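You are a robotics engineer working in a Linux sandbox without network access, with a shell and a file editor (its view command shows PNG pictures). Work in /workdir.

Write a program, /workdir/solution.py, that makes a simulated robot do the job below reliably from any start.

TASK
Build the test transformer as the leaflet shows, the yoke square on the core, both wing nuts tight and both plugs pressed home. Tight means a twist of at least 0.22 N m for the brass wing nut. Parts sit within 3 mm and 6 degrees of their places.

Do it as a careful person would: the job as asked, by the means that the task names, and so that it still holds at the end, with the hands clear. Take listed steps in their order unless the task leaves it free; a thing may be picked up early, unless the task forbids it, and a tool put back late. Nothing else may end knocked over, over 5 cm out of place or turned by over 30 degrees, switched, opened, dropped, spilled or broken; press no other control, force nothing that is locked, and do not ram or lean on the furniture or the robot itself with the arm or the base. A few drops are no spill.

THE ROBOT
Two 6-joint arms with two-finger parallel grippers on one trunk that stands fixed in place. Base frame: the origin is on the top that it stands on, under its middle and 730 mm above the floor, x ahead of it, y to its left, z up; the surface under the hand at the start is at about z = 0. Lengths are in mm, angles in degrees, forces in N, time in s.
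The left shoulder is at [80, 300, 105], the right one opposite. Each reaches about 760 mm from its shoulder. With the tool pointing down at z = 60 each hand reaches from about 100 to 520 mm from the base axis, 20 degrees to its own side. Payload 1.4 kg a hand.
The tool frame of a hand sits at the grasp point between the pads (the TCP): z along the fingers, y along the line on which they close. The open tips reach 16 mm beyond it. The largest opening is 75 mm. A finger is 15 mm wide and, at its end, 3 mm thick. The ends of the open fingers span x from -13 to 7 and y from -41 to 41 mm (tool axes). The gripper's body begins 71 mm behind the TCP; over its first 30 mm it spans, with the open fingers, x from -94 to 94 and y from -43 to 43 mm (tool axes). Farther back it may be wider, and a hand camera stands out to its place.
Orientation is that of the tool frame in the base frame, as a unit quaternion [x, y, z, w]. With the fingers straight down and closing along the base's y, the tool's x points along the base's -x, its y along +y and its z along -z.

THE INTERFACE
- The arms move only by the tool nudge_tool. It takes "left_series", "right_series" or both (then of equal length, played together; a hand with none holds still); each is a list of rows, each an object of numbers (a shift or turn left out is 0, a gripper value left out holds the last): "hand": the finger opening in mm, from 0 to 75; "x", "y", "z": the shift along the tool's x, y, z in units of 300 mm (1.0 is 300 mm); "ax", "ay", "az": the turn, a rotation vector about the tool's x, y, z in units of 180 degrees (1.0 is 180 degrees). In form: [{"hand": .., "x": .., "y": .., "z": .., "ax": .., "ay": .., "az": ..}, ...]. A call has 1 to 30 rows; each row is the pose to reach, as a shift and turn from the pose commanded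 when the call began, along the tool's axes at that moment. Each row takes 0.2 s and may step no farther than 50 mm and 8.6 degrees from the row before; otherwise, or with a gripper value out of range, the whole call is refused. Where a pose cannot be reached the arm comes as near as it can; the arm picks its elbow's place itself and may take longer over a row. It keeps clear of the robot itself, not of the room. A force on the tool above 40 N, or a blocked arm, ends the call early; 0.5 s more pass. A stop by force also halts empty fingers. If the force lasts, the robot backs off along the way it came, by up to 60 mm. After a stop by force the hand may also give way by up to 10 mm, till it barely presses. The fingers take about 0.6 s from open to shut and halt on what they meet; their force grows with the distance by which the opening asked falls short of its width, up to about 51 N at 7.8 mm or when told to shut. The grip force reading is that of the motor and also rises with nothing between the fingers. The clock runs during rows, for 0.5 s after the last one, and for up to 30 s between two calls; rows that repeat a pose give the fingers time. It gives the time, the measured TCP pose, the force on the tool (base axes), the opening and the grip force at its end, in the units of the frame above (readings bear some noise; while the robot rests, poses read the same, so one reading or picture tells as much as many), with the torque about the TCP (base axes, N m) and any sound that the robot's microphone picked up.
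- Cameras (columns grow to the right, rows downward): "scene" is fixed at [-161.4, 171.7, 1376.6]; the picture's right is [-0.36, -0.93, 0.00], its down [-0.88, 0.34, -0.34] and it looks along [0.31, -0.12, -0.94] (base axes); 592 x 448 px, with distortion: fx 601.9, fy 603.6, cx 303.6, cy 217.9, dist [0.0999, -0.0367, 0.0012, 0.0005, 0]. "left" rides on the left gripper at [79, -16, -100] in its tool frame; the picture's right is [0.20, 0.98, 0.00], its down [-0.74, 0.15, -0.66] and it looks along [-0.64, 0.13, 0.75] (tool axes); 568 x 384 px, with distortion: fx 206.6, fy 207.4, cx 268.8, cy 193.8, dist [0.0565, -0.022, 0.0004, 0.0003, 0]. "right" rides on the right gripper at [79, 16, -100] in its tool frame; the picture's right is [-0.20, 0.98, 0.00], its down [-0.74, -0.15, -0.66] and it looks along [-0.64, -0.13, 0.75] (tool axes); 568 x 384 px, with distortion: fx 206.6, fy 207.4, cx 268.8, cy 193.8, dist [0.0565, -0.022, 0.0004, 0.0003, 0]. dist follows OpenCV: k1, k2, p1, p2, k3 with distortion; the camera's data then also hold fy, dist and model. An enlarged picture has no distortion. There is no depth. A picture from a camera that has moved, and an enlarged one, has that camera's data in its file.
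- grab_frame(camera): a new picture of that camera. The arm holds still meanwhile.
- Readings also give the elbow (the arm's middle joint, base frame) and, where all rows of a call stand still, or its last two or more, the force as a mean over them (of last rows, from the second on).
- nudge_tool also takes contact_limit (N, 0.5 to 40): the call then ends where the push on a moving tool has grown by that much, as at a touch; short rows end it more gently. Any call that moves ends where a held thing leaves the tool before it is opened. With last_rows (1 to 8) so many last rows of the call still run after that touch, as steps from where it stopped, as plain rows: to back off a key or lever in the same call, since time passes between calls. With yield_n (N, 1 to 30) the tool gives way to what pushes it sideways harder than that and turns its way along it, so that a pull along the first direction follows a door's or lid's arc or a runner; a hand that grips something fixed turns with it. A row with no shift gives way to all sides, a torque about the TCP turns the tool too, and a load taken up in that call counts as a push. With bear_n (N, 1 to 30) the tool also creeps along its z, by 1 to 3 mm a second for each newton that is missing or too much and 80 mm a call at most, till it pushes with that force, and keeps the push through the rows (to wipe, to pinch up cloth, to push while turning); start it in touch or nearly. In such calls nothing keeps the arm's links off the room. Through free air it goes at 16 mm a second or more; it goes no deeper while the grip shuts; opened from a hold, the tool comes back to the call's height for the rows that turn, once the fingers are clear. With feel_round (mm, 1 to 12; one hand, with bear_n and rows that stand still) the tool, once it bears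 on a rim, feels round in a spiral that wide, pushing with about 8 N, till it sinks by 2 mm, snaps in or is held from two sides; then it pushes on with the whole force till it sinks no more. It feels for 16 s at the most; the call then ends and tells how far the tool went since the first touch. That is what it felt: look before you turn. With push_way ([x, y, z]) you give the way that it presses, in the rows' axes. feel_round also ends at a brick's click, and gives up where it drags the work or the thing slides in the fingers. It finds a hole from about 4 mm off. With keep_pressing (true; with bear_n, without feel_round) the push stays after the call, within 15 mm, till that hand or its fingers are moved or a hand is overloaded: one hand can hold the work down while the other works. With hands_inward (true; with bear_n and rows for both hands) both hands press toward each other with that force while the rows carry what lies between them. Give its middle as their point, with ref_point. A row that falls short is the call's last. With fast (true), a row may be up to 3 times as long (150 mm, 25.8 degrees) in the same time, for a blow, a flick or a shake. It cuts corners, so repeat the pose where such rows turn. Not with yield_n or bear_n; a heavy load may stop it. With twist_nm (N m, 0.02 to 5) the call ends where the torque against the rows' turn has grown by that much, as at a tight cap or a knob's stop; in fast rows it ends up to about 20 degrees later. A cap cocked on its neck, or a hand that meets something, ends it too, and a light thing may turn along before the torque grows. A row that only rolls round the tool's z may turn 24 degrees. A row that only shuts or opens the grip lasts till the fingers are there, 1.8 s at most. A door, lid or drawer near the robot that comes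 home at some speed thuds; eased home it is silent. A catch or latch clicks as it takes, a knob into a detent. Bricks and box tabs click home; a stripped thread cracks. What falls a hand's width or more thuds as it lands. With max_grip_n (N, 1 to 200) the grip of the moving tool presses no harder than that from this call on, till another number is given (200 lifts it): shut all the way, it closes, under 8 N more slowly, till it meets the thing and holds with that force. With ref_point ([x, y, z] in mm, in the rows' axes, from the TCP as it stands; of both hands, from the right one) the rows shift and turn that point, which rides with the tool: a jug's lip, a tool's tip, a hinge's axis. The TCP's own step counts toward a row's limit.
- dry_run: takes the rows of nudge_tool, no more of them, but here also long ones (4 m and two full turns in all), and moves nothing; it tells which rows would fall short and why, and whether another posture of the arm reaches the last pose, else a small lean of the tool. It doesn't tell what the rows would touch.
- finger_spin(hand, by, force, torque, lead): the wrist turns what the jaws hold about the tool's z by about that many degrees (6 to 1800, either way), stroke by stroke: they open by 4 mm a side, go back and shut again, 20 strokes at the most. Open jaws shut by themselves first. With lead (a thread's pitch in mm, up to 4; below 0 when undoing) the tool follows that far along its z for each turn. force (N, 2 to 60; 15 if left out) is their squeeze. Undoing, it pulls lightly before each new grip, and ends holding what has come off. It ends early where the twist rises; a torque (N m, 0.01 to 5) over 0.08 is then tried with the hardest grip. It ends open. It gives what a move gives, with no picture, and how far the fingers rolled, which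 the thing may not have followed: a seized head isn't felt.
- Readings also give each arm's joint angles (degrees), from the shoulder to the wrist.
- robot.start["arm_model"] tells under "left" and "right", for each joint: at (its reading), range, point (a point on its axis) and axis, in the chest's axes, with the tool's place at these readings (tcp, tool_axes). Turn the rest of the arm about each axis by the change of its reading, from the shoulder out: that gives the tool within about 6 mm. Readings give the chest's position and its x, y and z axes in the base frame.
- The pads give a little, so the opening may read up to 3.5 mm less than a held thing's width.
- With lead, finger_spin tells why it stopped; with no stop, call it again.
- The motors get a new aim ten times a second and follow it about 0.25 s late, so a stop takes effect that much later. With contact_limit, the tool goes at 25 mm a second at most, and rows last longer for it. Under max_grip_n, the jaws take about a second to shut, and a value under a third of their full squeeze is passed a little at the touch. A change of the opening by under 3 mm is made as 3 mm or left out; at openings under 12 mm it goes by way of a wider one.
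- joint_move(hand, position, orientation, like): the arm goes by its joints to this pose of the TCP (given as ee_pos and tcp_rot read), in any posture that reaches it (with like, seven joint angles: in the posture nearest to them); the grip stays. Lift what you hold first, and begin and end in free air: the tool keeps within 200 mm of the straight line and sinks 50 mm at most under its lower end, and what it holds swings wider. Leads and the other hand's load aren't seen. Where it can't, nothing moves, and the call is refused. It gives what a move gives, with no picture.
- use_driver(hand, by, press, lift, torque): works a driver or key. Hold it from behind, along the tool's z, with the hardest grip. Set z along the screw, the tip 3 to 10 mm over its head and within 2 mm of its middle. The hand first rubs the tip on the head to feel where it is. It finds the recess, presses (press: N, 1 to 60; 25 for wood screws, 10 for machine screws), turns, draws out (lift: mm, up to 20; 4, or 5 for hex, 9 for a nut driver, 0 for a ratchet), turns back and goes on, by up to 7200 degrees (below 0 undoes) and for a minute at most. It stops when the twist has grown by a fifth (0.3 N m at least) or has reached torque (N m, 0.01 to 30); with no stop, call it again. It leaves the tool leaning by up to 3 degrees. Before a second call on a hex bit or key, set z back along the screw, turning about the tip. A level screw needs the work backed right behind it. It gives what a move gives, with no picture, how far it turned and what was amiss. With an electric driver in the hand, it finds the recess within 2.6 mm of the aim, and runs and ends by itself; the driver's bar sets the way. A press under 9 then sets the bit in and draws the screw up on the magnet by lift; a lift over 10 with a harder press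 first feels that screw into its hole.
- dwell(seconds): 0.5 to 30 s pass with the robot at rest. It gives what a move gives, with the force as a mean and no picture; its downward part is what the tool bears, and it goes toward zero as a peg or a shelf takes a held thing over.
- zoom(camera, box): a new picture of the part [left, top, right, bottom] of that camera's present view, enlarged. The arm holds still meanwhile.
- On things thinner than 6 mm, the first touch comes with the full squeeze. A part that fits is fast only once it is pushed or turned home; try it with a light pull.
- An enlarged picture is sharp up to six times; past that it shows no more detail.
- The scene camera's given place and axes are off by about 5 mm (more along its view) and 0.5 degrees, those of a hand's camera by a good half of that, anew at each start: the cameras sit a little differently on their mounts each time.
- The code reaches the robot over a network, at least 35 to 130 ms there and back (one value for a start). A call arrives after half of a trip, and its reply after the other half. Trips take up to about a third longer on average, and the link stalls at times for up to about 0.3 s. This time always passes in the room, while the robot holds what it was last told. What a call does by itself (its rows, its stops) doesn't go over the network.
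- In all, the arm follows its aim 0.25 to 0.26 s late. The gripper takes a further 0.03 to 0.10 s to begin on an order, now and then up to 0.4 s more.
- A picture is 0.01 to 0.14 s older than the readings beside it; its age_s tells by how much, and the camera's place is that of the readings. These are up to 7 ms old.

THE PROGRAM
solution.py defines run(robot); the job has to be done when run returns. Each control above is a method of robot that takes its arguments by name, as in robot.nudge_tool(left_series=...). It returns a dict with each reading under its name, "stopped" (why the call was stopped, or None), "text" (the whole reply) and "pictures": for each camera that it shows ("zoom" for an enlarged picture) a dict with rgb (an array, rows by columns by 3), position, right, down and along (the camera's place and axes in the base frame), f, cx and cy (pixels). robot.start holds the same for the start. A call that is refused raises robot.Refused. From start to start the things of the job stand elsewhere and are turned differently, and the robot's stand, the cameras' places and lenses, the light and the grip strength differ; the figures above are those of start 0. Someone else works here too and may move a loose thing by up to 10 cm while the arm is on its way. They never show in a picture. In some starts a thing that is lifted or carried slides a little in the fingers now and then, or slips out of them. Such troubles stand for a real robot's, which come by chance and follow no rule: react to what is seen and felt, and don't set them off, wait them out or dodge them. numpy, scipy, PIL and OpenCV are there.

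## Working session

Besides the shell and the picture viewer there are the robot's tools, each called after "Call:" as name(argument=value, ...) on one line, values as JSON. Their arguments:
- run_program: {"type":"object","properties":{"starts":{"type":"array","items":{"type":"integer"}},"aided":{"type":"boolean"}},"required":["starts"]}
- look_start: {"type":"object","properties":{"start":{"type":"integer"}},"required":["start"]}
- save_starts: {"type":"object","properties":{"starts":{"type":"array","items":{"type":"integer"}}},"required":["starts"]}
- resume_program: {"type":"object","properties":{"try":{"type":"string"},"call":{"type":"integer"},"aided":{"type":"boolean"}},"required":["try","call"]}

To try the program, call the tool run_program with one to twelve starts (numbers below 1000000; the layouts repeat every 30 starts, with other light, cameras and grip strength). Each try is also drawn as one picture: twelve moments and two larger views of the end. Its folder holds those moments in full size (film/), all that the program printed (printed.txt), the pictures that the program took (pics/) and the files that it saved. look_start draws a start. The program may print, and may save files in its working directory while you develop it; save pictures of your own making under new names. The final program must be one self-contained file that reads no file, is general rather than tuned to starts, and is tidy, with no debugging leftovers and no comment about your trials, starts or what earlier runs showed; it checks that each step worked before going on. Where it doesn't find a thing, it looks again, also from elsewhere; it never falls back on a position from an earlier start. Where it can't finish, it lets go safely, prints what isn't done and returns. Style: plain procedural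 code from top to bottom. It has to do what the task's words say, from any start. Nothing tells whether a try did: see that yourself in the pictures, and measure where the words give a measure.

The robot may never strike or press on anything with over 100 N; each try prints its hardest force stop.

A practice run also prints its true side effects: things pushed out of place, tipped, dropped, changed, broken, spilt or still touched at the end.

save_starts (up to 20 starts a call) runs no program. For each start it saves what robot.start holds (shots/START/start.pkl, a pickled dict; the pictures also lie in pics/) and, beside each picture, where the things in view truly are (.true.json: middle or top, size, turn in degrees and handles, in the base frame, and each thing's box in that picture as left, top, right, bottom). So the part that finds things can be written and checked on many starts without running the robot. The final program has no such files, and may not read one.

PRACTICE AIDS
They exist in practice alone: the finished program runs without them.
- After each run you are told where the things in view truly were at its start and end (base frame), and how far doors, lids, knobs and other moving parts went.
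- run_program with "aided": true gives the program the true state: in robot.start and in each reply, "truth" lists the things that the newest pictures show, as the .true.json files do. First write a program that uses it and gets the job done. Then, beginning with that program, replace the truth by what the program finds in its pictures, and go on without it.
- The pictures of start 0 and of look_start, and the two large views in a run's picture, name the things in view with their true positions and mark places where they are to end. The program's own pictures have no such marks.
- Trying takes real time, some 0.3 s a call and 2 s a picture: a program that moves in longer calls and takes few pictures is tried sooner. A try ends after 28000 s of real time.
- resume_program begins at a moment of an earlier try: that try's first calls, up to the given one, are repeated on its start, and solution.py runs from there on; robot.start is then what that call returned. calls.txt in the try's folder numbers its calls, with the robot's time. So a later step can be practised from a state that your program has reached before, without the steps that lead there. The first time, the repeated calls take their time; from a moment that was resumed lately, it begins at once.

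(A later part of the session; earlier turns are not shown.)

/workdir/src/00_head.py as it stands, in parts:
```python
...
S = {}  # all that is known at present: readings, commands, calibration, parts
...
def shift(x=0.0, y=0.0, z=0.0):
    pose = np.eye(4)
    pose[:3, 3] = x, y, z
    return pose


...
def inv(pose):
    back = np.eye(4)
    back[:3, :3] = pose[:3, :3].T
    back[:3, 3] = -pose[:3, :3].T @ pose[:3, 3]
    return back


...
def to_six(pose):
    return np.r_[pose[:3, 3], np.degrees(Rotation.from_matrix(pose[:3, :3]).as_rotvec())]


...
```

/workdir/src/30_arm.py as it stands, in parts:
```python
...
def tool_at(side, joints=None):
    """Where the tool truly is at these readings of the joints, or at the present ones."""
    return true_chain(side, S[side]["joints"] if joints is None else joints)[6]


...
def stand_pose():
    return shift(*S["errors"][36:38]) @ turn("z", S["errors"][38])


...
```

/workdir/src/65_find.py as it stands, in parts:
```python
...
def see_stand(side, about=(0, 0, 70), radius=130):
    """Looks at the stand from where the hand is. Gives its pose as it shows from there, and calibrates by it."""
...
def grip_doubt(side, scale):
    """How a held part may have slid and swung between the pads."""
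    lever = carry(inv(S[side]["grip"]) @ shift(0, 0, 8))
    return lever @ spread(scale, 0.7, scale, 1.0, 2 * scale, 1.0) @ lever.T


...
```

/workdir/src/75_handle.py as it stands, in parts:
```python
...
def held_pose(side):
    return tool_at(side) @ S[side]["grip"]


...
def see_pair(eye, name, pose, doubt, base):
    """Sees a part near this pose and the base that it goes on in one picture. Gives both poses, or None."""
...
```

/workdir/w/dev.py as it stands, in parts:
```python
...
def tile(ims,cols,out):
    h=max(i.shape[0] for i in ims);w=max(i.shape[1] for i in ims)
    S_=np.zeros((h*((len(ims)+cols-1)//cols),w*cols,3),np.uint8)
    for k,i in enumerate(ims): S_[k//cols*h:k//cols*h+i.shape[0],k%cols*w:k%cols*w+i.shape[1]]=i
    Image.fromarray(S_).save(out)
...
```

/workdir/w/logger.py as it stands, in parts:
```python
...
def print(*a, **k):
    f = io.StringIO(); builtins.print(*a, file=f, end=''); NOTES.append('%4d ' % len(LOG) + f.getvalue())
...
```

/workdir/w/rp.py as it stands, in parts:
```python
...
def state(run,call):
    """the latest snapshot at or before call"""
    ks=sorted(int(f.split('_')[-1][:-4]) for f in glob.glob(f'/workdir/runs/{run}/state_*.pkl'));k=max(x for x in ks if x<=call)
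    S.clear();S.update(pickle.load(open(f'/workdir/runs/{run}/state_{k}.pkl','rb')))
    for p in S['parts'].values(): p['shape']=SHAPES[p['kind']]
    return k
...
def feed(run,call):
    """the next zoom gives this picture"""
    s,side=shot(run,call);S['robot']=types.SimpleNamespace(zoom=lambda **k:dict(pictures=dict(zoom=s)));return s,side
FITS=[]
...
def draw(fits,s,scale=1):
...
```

```bash
cd /workdir; cat w/rp.py w/show.py w/dev.py; ls runs/012_start8 | head -50 | paste -sd' '; sed -n '/DONE left spacer/,/DONE right spacer/p' runs/012_start2/notes.txt | cut -c1-120 | tail -n +41 | grep -v "pair "
```

```text
import sys; sys.path.insert(0,'/workdir/w')
import dev
from dev import *
import types
def state(run,call):
    """the latest snapshot at or before call"""
    ks=sorted(int(f.split('_')[-1][:-4]) for f in glob.glob(f'/workdir/runs/{run}/state_*.pkl'));k=max(x for x in ks if x<=call)
    S.clear();S.update(pickle.load(open(f'/workdir/runs/{run}/state_{k}.pkl','rb')))
    for p in S['parts'].values(): p['shape']=SHAPES[p['kind']]
    return k
_L={}
def log(run):
    if run not in _L: _L[run]=pickle.load(open(f'/workdir/runs/{run}/log.pkl','rb'))
    return _L[run]
def shot(run,call):
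    L=log(run);Z=[i+1 for i,e in enumerate(L) if e['name']=='zoom'];k=next(k for k,z in enumerate(Z) if z>=call);call=Z[k]
    f=sorted(glob.glob(f'/workdir/runs/{run}/pics/*zoom.png'))[k];s=dict(L[call-1]['pics']['zoom'],rgb=np.array(Image.open(f).convert('RGB')))
    last=[e['reply'] for e in L[:call] if 'left_ee_pos' in e['reply']]
    if last and 'left' in S: note_readings(last[-1])
    return s,L[call-1]['args']['camera']
def feed(run,call):
    """the next zoom gives this picture"""
    s,side=shot(run,call);S['robot']=types.SimpleNamespace(zoom=lambda **k:dict(pictures=dict(zoom=s)));return s,side
FITS=[]
_match=dev.match
def spy(shape,pose,picture,screens,*a,**k):
    f=_match(shape,pose,picture,screens,*a,**k);FITS.append((shape,f,picture,screens,pose));return f
dev.match=spy
def draw(fits,s,scale=1):
    im=cv2.resize(s['rgb'],None,fx=scale,fy=scale,interpolation=cv2.INTER_CUBIC).copy()
    for shape,f,pic,screens,_ in fits:
        e=seen_edges(shape,f['pose'],pic,screens,gap=4,most=3000)
        if not len(e): continue
        px,n=project_edges(e,f['pose'],pic);pl,cl=find_steps(pic,px,n,2)
        for u,o in zip(px,np.abs(pl).min(1)<1): cv2.circle(im,tuple(((u+.5)*scale*8-4).astype(int)),7,(0,255,0) if o else (255,0,255),-1,cv2.LINE_AA,3)
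    return im
import sys,glob,pickle
from PIL import Image,ImageDraw
cols=int(sys.argv[1]);ims=[]
for a in sys.argv[2:]:
    if not a.lstrip('-').isdigit():
        run='runs/'+a;L=pickle.load(open(run+'/log.pkl','rb'));fs=sorted(glob.glob(run+'/pics/*zoom.png'));Z=[i+1 for i,e in enumerate(L) if e['name']=='zoom'];name=a;continue
    i=int(a);k=i if i<0 else next(k for k,z in enumerate(Z) if z>=i)
    w=1278//cols;h=w*384//568
    im=Image.open(fs[k]).convert('RGB').resize((w,h));ImageDraw.Draw(im).text((3,3),name+' '+str(Z[k]),fill=(255,0,255));ims.append(im)
S=Image.new('RGB',(w*cols,h*((len(ims)+cols-1)//cols)))
for k,im in enumerate(ims): S.paste(im,(k%cols*w,k//cols*h))
S.save('/workdir/w/a.png')
import os
os.environ['OMP_NUM_THREADS']=os.environ['OPENBLAS_NUM_THREADS']='1'
import glob,json,pickle,sys
import numpy as np
from PIL import Image
np.set_printoptions(precision=2,suppress=True,linewidth=170)
for f in sorted(glob.glob('/workdir/src/*.py')): exec(compile(open(f).read(),f,'exec'))
def cam_of(j):
    T=np.eye(4);R=np.array([j['right'],j['down'],j['along']]).T
    u,_,v=np.linalg.svd(R);T[:3,:3]=u@v;T[:3,3]=j['position'];return T
def load(f,mat=None):
    j=json.load(open(f[:-4]+'.json'));j['rgb']=np.array(Image.open(f).convert('RGB'))
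    if 'dist' in j:
        K=np.array([[j['f'],0,j['cx']],[0,j['fy'],j['cy']],[0,0,1]]);K2=K.copy();K2[1,1]=j['f']
        j['rgb']=cv2.undistort(j['rgb'],K,np.array(j['dist']),None,K2)
    p=prepare(j,mat_tint(tints(j['rgb'])) if mat is None else mat);p['cam']=cam_of(j);p['rgb']=j['rgb'];p['file']=f
    return p
def overlay(pic,items,screens=(),scale=2,gap=4):
    im=cv2.resize(pic['rgb'],None,fx=scale,fy=scale,interpolation=cv2.INTER_CUBIC)
    for k,(shape,pose) in enumerate(items):
        others=[(s,p,-0.12) for j,(s,p) in enumerate(items) if j!=k]
        e=seen_edges(shape,pose,pic,[*screens,*others],gap=gap,most=3000)
        if not len(e): continue
        px,n=project_edges(e,pose,pic)
        pl,cl=find_steps(pic,px,n,2)
        ok=np.abs(pl).min(1)<1
        for u,o in zip(px,ok):
            cv2.circle(im,tuple(((u+.5)*scale*8-4).astype(int)),8,(0,255,0) if o else (255,0,255),-1,cv2.LINE_AA,3)
    return im
def tile(ims,cols,out):
    h=max(i.shape[0] for i in ims);w=max(i.shape[1] for i in ims)
    S_=np.zeros((h*((len(ims)+cols-1)//cols),w*cols,3),np.uint8)
    for k,i in enumerate(ims): S_[k//cols*h:k//cols*h+i.shape[0],k%cols*w:k%cols*w+i.shape[1]]=i
    Image.fromarray(S_).save(out)
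def ray(pic,u,cam=None):
    cam=pic['cam'] if cam is None else cam
    return cam[:3,3],cam[:3,:3]@np.r_[(np.array(u)-pic['middle'])/pic['f'],1]
def on_z(pic,u,z,cam=None):
    o,d=ray(pic,u,cam);return o+d*(z-o[2])/d[2]
def on_axis(pic,u,k,val,cam=None):
    o,d=ray(pic,u,cam);return o+d*(val-o[k])/d[k]
def tcp_of(r,side):
    T=shift(*r[side+'_ee_pos']);T[:3,:3]=Rotation.from_quat(r[side+'_tcp_rot']).as_matrix();return T
def zooms(run):
    L=pickle.load(open(run+'/log.pkl','rb'));last=None;Z=[]
    fs=sorted(glob.glob(run+'/pics/*zoom.png'))
    for e in L:
        if 'left_ee_pos' in e[2]: last=e[2]
        if e[0]=='zoom': Z.append((fs[len(Z)],e[1]['camera'],last))
    return Z
def rough_hand(w):
    B=[]
    for s in(1,-1):
        h=w/2
        B.append(np.array([(6,h,16),(-5,h,16),(6,h+3,16),(-5,h+3,16),(6,h,-60),(6,h+24,-60),(-75,h,-60),(-75,h+24,-60)])*(1,s,1))
    B.append(block((-94,10),(-62,62),(-85,-57)))
    return model(fill=B)
def fit_dims(build,names,x0,views,rounds=4,verbose=True,fixed=(),reach=3):
    """views: list of dict(pic,pose,screens,doubt). ICP-like joint fit of dims and poses."""
    from scipy.spatial import cKDTree
    x=np.array(x0,float);free=[i for i,n in enumerate(names) if n not in fixed]
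    for it in range(rounds):
        m=build(*x);ms=[]
        for i in free:
            y=x.copy();y[i]+=.1;ms.append(build(*y))
        H=np.eye(len(free))*1.;g=np.zeros(len(free))
        mets=[]
        for v in views:
            pic=v['pic'];f=refine(m,v['pose'],[pic],v['screens'],v['doubt'],reaches=(reach+1,reach,2));v['pose']=f['pose'];mets.append(f['met'])
            e=seen_edges(m,v['pose'],pic,v['screens'],gap=3,most=1500)
            if len(e)<10: continue
            px,n=project_edges(e,v['pose'],pic);pl,cl=find_steps(pic,px,n,reach)
            w=cl/(1+(pl/(reach*.4))**2)**2;b=np.arange(len(e)),w.argmax(1);w=w[b];r=np.where(w>1e-4,pl[b],0)
            Jp=edge_jacobian(e,v['pose'],pic,n);Jd=[]
            for m2 in ms:
                E=m2['edges'];key=lambda E:np.c_[E[:,:3],3*np.abs(E[:,3:6]),3*(E[:,6:9]+E[:,9:12])]
                _,k=cKDTree(key(E)).query(key(e));d=E[k,:3]-e[:,:3];d-=E[k,3:6]*(d*E[k,3:6]).sum(1)[:,None]
                d[norm(d)>.4]=0
                Jd.append((Jp[:,:3]*d).sum(1)/.1)
            Jd=np.array(Jd).T
            A=Jp.T@(Jp*w[:,None])+2*np.linalg.inv(v['doubt']);Bm=Jp.T@(Jd*w[:,None])
            H+=Jd.T@(Jd*w[:,None])-Bm.T@np.linalg.solve(A,Bm);g+=Jd.T@(w*r)-Bm.T@np.linalg.solve(A,Jp.T@(w*r))
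        x[free]+=np.linalg.solve(H,g)
        if verbose and it>=rounds-2: print('met %.2f'%np.mean(mets),' '.join('%s=%.2f'%a for a in zip(names,x)))
    print('sd',' '.join('%s=%.2f'%(names[i],s) for i,s in zip(free,np.sqrt(np.diag(np.linalg.inv(H))))))
    return x
def multi(shape,pose,pic,screens,doubt,n=25,seed=0,reaches=(20,12,8,5,3,2)):
    rng=np.random.default_rng(seed);best=None
    for k in range(n):
        p=pose@from_six(rng.multivariate_normal(np.zeros(6),doubt)*(k>0)*.7)
        f=refine(shape,p,[pic],screens,doubt,reaches=reaches,prior=pose)
        if best is None or f['met']>best['met']: best=f
    return best
def shots(run):
    """[(file, side, tag, log entry, last reply)]"""
    L=pickle.load(open(run+'/log.pkl','rb'));fs=sorted(glob.glob(run+'/pics/*zoom.png'));Z=[];last=None
    for e in L:
        if 'left_ee_pos' in e['reply']: last=e['reply']
        if e['name']=='zoom': Z.append((fs[len(Z)],e['args']['camera'],e['tag'],e,last))
    return Z
def truth(n):
    th={}
    for cam in('scene','right','left'):
        for t in json.load(open(f'/workdir/shots/{n%30}/pics/000_{cam}.true.json'))['things']: th[t['name'],tuple(t['centre'])]=t
    return list(th.values())
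def offset(n):
    t=[t for t in truth(n) if t['name']=='insulating plate'][0];return np.array(t['centre'][:2])-(280,335)
def start_of(n): return pickle.load(open(f'/workdir/shots/{n}/start.pkl','rb'))
calls.txt film film.png log.pkl notes.txt pics printed.txt solution.py state_115.pkl state_119.pkl state_128.pkl state_137.pkl state_146.pkl state_155.pkl state_164.pkl state_173.pkl state_182.pkl state_197.pkl state_207.pkl state_216.pkl state_225.pkl state_235.pkl state_45.pkl state_55.pkl state_64.pkl state_75.pkl
  93    dab 8 miss [-1.32  0.07 64.02  0.38  0.18  0.2 ] height 64.2 entry 66
  96  159.2 held right spacer met 0.51 like 0.58 seen 0.87 n 325
  96  159.2 held right spacer met 0.51 like 0.56 seen 0.86 n 325
  96  159.2 WENT WRONG right spacer
  98  162.1 held right spacer met 0.47 like 0.53 seen 0.86 n 331
  98  162.1 held right spacer met 0.48 like 0.53 seen 0.86 n 330
 100  168.8 held right spacer met 0.41 like 0.57 seen 0.86 n 347
 100  168.8 held right spacer met 0.41 like 0.57 seen 0.86 n 346
 101    borne 1.0 [-1.72 -1.03 -2.52 -0.16  0.55 -0.14]
 104 SNAP plan right spacer t 175.7
 104    sits? right spacer [-115.56 -132.51  -44.      0.      0.     30.24]
 104  175.7 PLAN right spacer right True tilt 20 > 20 width 48 to [348.45   5.8   54.  ]
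 106  180.8 see right spacer met 0.99 like 0.91 seen 1.00 n 269
 106    elsewhere (np.float64(14.336347952289138), np.float64(0.3329594804974092))
 106  180.8 WENT WRONG right spacer
 106 SNAP plan right spacer t 180.8
 106    sits? right spacer [-104.26 -123.92  -44.14   -0.18    0.06   30.51]
 106  180.8 PLAN right spacer right True tilt 20 > 20 width 48 to [348.53   5.87  54.  ]
 108  186.0 see right spacer met 0.99 like 0.89 seen 1.00 n 285
 110  187.9 see right spacer met 0.80 like 0.89 seen 1.00 n 360
 111    at part [ 0.45  0.06 -0.14  0.01 -0.1   0.09] -0.0
 112    closed right spacer 46.8 of 48
 114  192.6 held right spacer met 0.73 like 0.89 seen 0.96 n 332
 114    moved in hand [ 0.8 -0.2 -0.5  0.4 -0.   0.2]
 116  196.9 held right spacer met 0.77 like 0.78 seen 0.96 n 331
 116    moved in hand [-0.   0.  -0.1  0.  -0.1 -0.1]
 116 SNAP over right spacer t 196.9
 117  196.9 stand met 0.85 like 0.61 seen 0.65 n 403
 118    dab 0 miss [-1.23 -0.89 79.31  0.01 -0.04 -0.22] height 79.3 entry 66
 120    dab 1 miss [ 0.76  1.62 58.83  0.63 -0.3  -0.33] height 59.1 entry 66
 121    borne 1.5 [ 1.97  2.8  -1.72  0.33 -0.48  0.33]
 125    sits? right spacer [-0.29  0.02 -0.31  0.2  -0.25  0.71]
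 125  206.6 DONE right spacer
```

```bash
cd /workdir/w; cat > u1.py <<'E'
from rp import *
ims=[]
for run,call in (('012_start8',77),('012_start8',83),('012_start2',77),('012_start2',91)):
    state(run,call);side='right';s,_=feed(run,call);FITS.clear()
    seat=inv(S['parts']['stand']['pose'])@stand_pose()@shift(0,-42,54)
    p=see_pair(side,'right spacer',held_pose(side),grip_doubt(side,1.0),'stand')
    if p: print(run,call,'in stand',(inv(p[1])@p[0])[:3,3], 'grip',to_six(S[side]['grip']))
    ims.append(draw(FITS,s,1.1))
tile(ims,2,'a.png')
E
python3 u1.py
```

```text
 136.8 pair right spacer met 0.94 like 0.84 seen 0.88 n 176
 136.8 pair stand met 0.82 like 0.60 seen 0.71 n 386
012_start8 77 in stand [  0.71 -45.75 130.88] grip [   3.01   -0.23   17.27  119.68 -119.57  -16.47]
 144.3 pair right spacer met 0.88 like 0.78 seen 0.70 n 135
 144.3 pair stand met 0.80 like 0.65 seen 0.73 n 382
012_start8 83 in stand [ -0.5  -41.46 112.12] grip [   3.01   -0.23   17.27  119.68 -119.57  -16.47]
 136.1 pair right spacer met 0.87 like 0.82 seen 0.89 n 166
 136.1 pair stand met 0.87 like 0.63 seen 0.63 n 394
012_start2 77 in stand [ -1.13 -41.6  132.95] grip [   6.45   -0.21   18.03 -116.06 -116.66   20.46]
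 154.0 pair right spacer met 0.73 like 0.82 seen 0.93 n 175
 154.0 pair stand met 0.88 like 0.59 seen 0.65 n 352
012_start2 91 in stand [-12.22 -43.87 119.78] grip [   6.45   -0.21   18.03 -116.06 -116.66   20.46]
```

View /workdir/w/a.png

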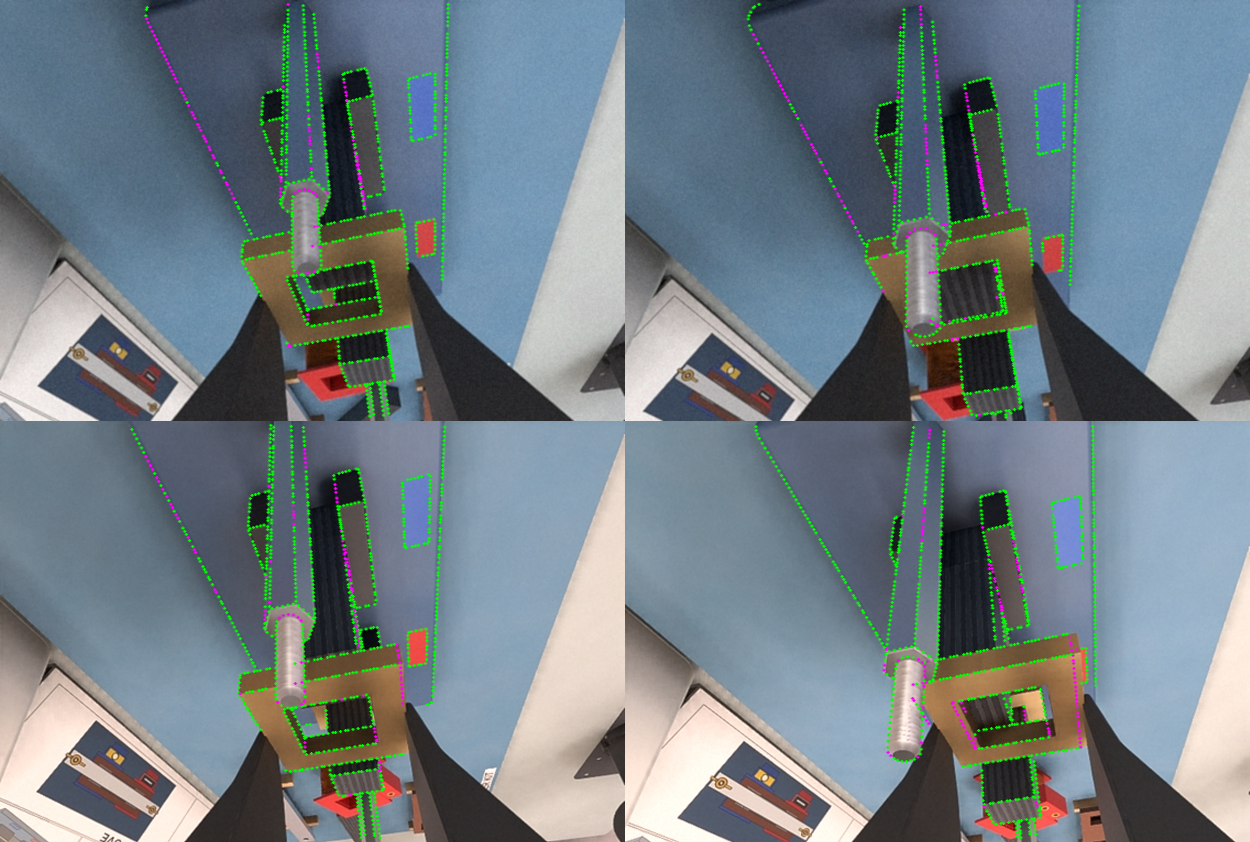

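```bash
cd /workdir/w; cat > u2.py <<'E'
from rp import *
import dev
dev.note=lambda *a,**k:None
for run in ('012_start2','012_start8'):
    for k in (45,55,64,75,104,115,116):
        kk=state(run,k); print(run,kk,'stand',S['errors'][36:],'L',S['errors'][:6],'R',S['errors'][18:24],len(S['sightings']))
    state(run,75);side='right';feed(run,76);see_stand(side,(0,-25,100),125);print(S['errors'][36:])
    for call in range(77,95,2):
        s,_=feed(run,call)
        p=see_pair(side,'right spacer',held_pose(side),grip_doubt(side,1.0),'stand')
        if p:
            S[side]['grip']=inv(tool_at(side))@p[0]
            print(call,'in stand',(inv(p[1])@p[0])[:3,3], 'grip',to_six(S[side]['grip'])[:3],'stand seen',p[1][:3,3],'tool',tool_at(side)[:3,3])
E
python3 u2.py
```

```text
012_start2 45 stand [347.75  47.97  -0.41] L [-2.19  0.1  -0.68  0.36 -0.33  0.16] R [ 2.5  -0.15 -0.53 -0.24 -0.47 -0.29] 14
012_start2 55 stand [348.01  47.45  -0.4 ] L [-2.43  0.37 -0.61  0.34 -0.45  0.15] R [ 2.71 -0.49 -0.59 -0.23 -0.47 -0.3 ] 16
012_start2 64 stand [348.03  47.05  -0.33] L [-2.71  0.72 -0.34  0.35 -0.44  0.13] R [ 2.88 -0.84 -0.65 -0.22 -0.47 -0.3 ] 17
012_start2 75 stand [348.7   47.93  -0.3 ] L [-2.28  1.28 -0.34  0.34 -0.43  0.16] R [ 2.66 -1.31 -0.61 -0.13 -0.62 -0.3 ] 19
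012_start2 104 stand [348.63  47.8   -0.24] L [-2.46  1.05 -0.34  0.35 -0.43  0.17] R [ 3.2  -0.9  -0.84 -0.16 -0.59 -0.32] 20
012_start2 106 stand [348.7   47.87  -0.24] L [-2.43  1.08 -0.34  0.35 -0.43  0.18] R [ 3.14 -0.93 -0.81 -0.16 -0.59 -0.32] 21
012_start2 116 stand [348.81  48.    -0.24] L [-2.32  1.19 -0.34  0.35 -0.43  0.18] R [ 3.07 -1.06 -0.71 -0.17 -0.57 -0.32] 23
[348.63  47.8   -0.24]
77 in stand [ -1.13 -41.61 132.95] grip [ 5.51 -0.83 19.53] stand seen [347.42  48.46   0.14] tool [345.46   5.34 153.36]
79 in stand [ -1.27 -41.4  117.86] grip [ 4.75 -1.5  20.7 ] stand seen [348.07  48.12  -0.05] tool [345.19   4.06 138.89]
81 in stand [  0.48 -43.4  118.09] grip [ 4.76 -3.24 20.7 ] stand seen [347.54  48.69  -0.13] tool [344.86   3.16 139.12]
83 in stand [  0.32 -42.55 117.83] grip [ 4.5  -4.9  21.05] stand seen [347.41  48.55  -0.11] tool [343.     3.46 139.14]
85 in stand [ -0.22 -41.64 117.96] grip [ 4.47 -7.28 21.04] stand seen [347.57  48.57  -0.17] tool [340.14   4.51 139.2 ]
87 in stand [  2.08 -42.41 117.96] grip [  4.46 -10.66  20.96] stand seen [348.56  47.84  -0.3 ] tool [340.07   2.99 139.02]
91 in stand [ -1.57 -41.82 118.11] grip [  4.55 -13.14  20.75] stand seen [347.47  48.63  -0.27] tool [333.14   4.56 139.19]
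012_start8 45 stand [351.64  -1.19   0.48] L [ 5.02  1.3  -0.49  0.48 -0.41  0.36] R [-4.59 -1.38 -0.87 -0.06 -0.2  -0.1 ] 14
012_start8 55 stand [351.81  -1.33   0.42] L [ 5.    1.25 -0.49  0.42 -0.52  0.37] R [-4.61 -1.34 -0.87 -0.07 -0.21 -0.12] 16
012_start8 64 stand [351.55  -1.17   0.45] L [ 5.22  1.14 -0.89  0.4  -0.52  0.37] R [-4.75 -1.29 -0.87 -0.07 -0.21 -0.11] 17
012_start8 75 stand [352.89  -0.08   0.52] L [ 6.07  1.7  -0.9   0.39 -0.52  0.41] R [-5.28 -1.87  0.03 -0.15 -0.1  -0.11] 19
012_start8 75 stand [352.89  -0.08   0.52] L [ 6.07  1.7  -0.9   0.39 -0.52  0.41] R [-5.28 -1.87  0.03 -0.15 -0.1  -0.11] 19
012_start8 115 stand [352.68   0.15   0.42] L [ 6.22  1.7  -1.18  0.43 -0.51  0.41] R [-5.29 -1.85  0.11 -0.14 -0.1  -0.1 ] 21
012_start8 115 stand [352.68   0.15   0.42] L [ 6.22  1.7  -1.18  0.43 -0.51  0.41] R [-5.29 -1.85  0.11 -0.14 -0.1  -0.1 ] 21
[352.69   0.05   0.46]
77 in stand [  0.71 -45.76 130.88] grip [ 2.95 -0.32 17.4 ] stand seen [351.67   0.72   0.4 ] tool [352.96 -46.72 148.82]
79 in stand [ -0.34 -43.56 119.05] grip [ 2.61 -0.21 17.91] stand seen [351.42   1.03   0.47] tool [351.64 -44.84 137.44]
81 in stand [ -0.36 -43.19 119.06] grip [ 2.44 -0.22 18.17] stand seen [351.39   1.26   0.21] tool [351.68 -44.36 137.41]
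83 in stand [ -0.54 -40.48 111.22] grip [ 2.01 -0.14 18.74] stand seen [351.76   0.87   0.81] tool [351.96 -42.46 130.64]
85 in stand [ -2.43 -43.14 118.72] grip [ 1.87 -0.24 18.96] stand seen [351.72   0.81   0.19] tool [349.99 -45.2  137.73]
87 in stand [ -1.66 -42.98 118.39] grip [ 1.81 -0.24 19.09] stand seen [352.47   0.04   0.13] tool [351.29 -45.98 137.45]
89 in stand [ -1.65 -43.06 118.24] grip [ 1.39 -0.24 19.67] stand seen [352.91  -0.27   0.25] tool [352.01 -46.81 137.89]
91 in stand [ -0.66 -43.48 117.92] grip [ 1.01 -0.21 20.22] stand seen [351.66   0.73   0.31] tool [351.99 -46.49 138.11]
93 in stand [ -1.93 -44.29 118.02] grip [ 1.03 -0.29 20.16] stand seen [351.76   0.85   0.22] tool [350.71 -47.06 138.08]
```

```bash
cd /workdir/w; cat > u1.py <<'E'
from rp import *
ims=[]
run='012_start2';side='right'
print([l for l in open(f'/workdir/runs/{run}/notes.txt') if 'tips' in l])
for call in (77,79):
    state(run,call);s,_=feed(run,call);FITS.clear()
    p=see_pair(side,'right spacer',held_pose(side),grip_doubt(side,1.0),'stand')
    ims.append(draw(FITS[:1],s,2.6)[440:980,480:1100])
    ims.append(draw([],s,2.6)[440:980,480:1100])
tile(ims,2,'a.png')
E
python3 u1.py
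```

```text
['   4 tips left 0.94 [-1.4 -0.3 -0.1]\n', '  13 tips right 0.88 [-1.1 -0.6 -3.4]\n']
 136.1 pair right spacer met 0.87 like 0.82 seen 0.89 n 166
 136.1 pair stand met 0.87 like 0.63 seen 0.63 n 394
 139.1 pair right spacer met 0.87 like 0.77 seen 0.74 n 164
 139.1 pair stand met 0.88 like 0.63 seen 0.68 n 386
```

View /workdir/w/a.png

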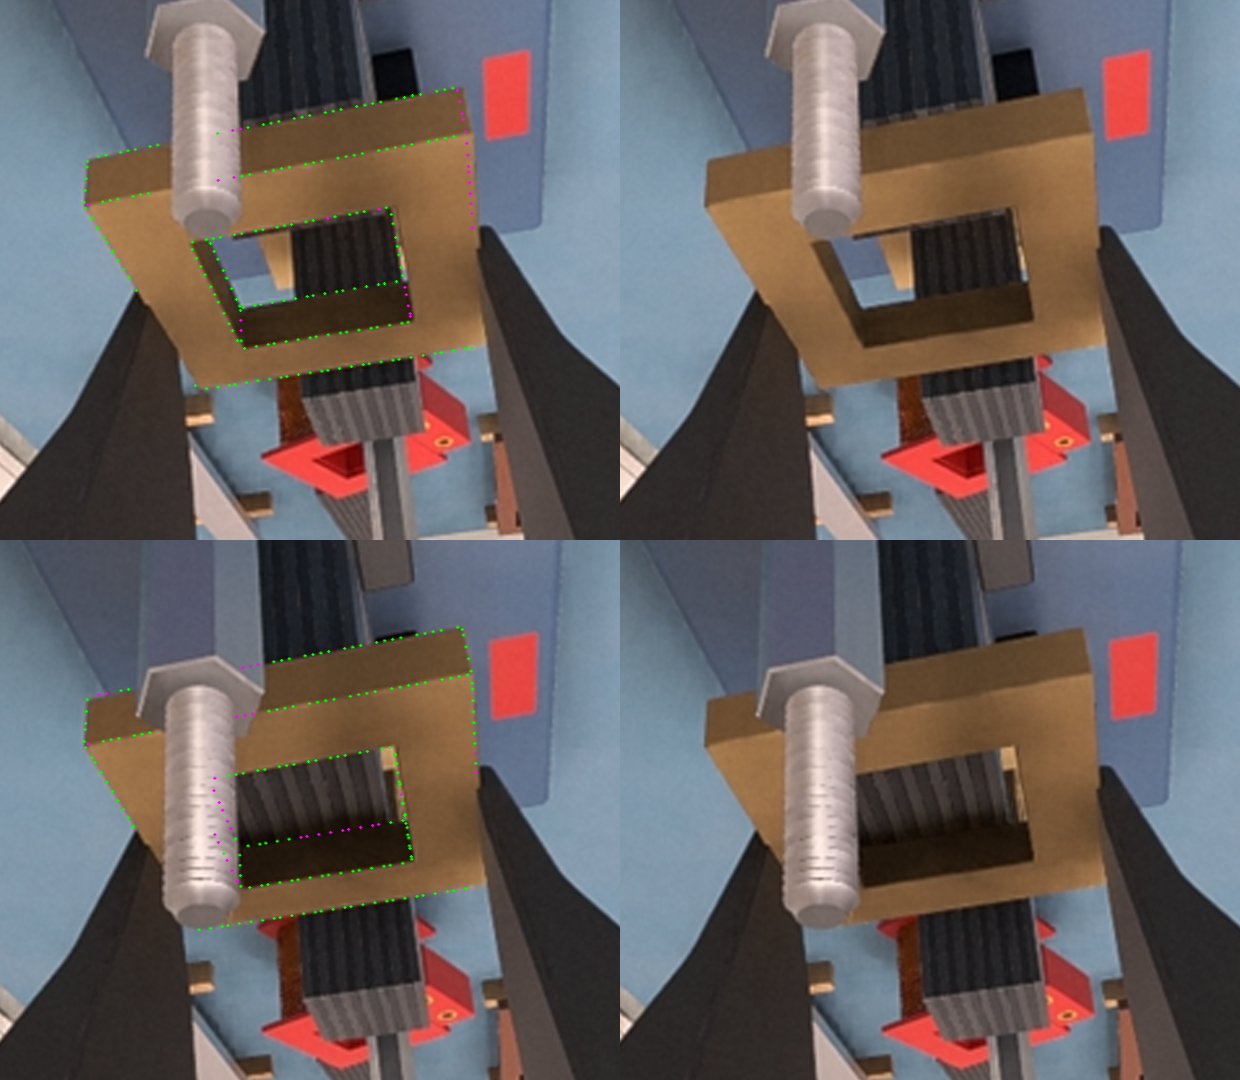

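```bash
cd /workdir/w; cat > u2.py <<'E'
from rp import *
import dev
run='012_start2';ims=[]
state(run,75);side='right';feed(run,76);see_stand(side,(0,-25,100),125);print(S['errors'][36:])
for call in range(77,89,2):
    s,_=feed(run,call);FITS.clear()
    p=see_pair(side,'right spacer',held_pose(side),grip_doubt(side,1.0),'stand')
    if p:
        S[side]['grip']=inv(tool_at(side))@p[0]
    if call>79: ims.append(draw(FITS[:1],s,2.6)[480:900,480:1100])
tile(ims,2,'a.png')
E
python3 u2.py | grep -v stand
```

```text
[348.63  47.8   -0.24]
 136.1 pair right spacer met 0.87 like 0.83 seen 0.89 n 166
 139.1 pair right spacer met 0.78 like 0.79 seen 0.74 n 144
 141.3 pair right spacer met 0.67 like 0.73 seen 0.75 n 138
 143.8 pair right spacer met 0.66 like 0.62 seen 0.76 n 142
 146.3 pair right spacer met 0.63 like 0.66 seen 0.77 n 158
 148.9 pair right spacer met 0.65 like 0.65 seen 0.71 n 154
```

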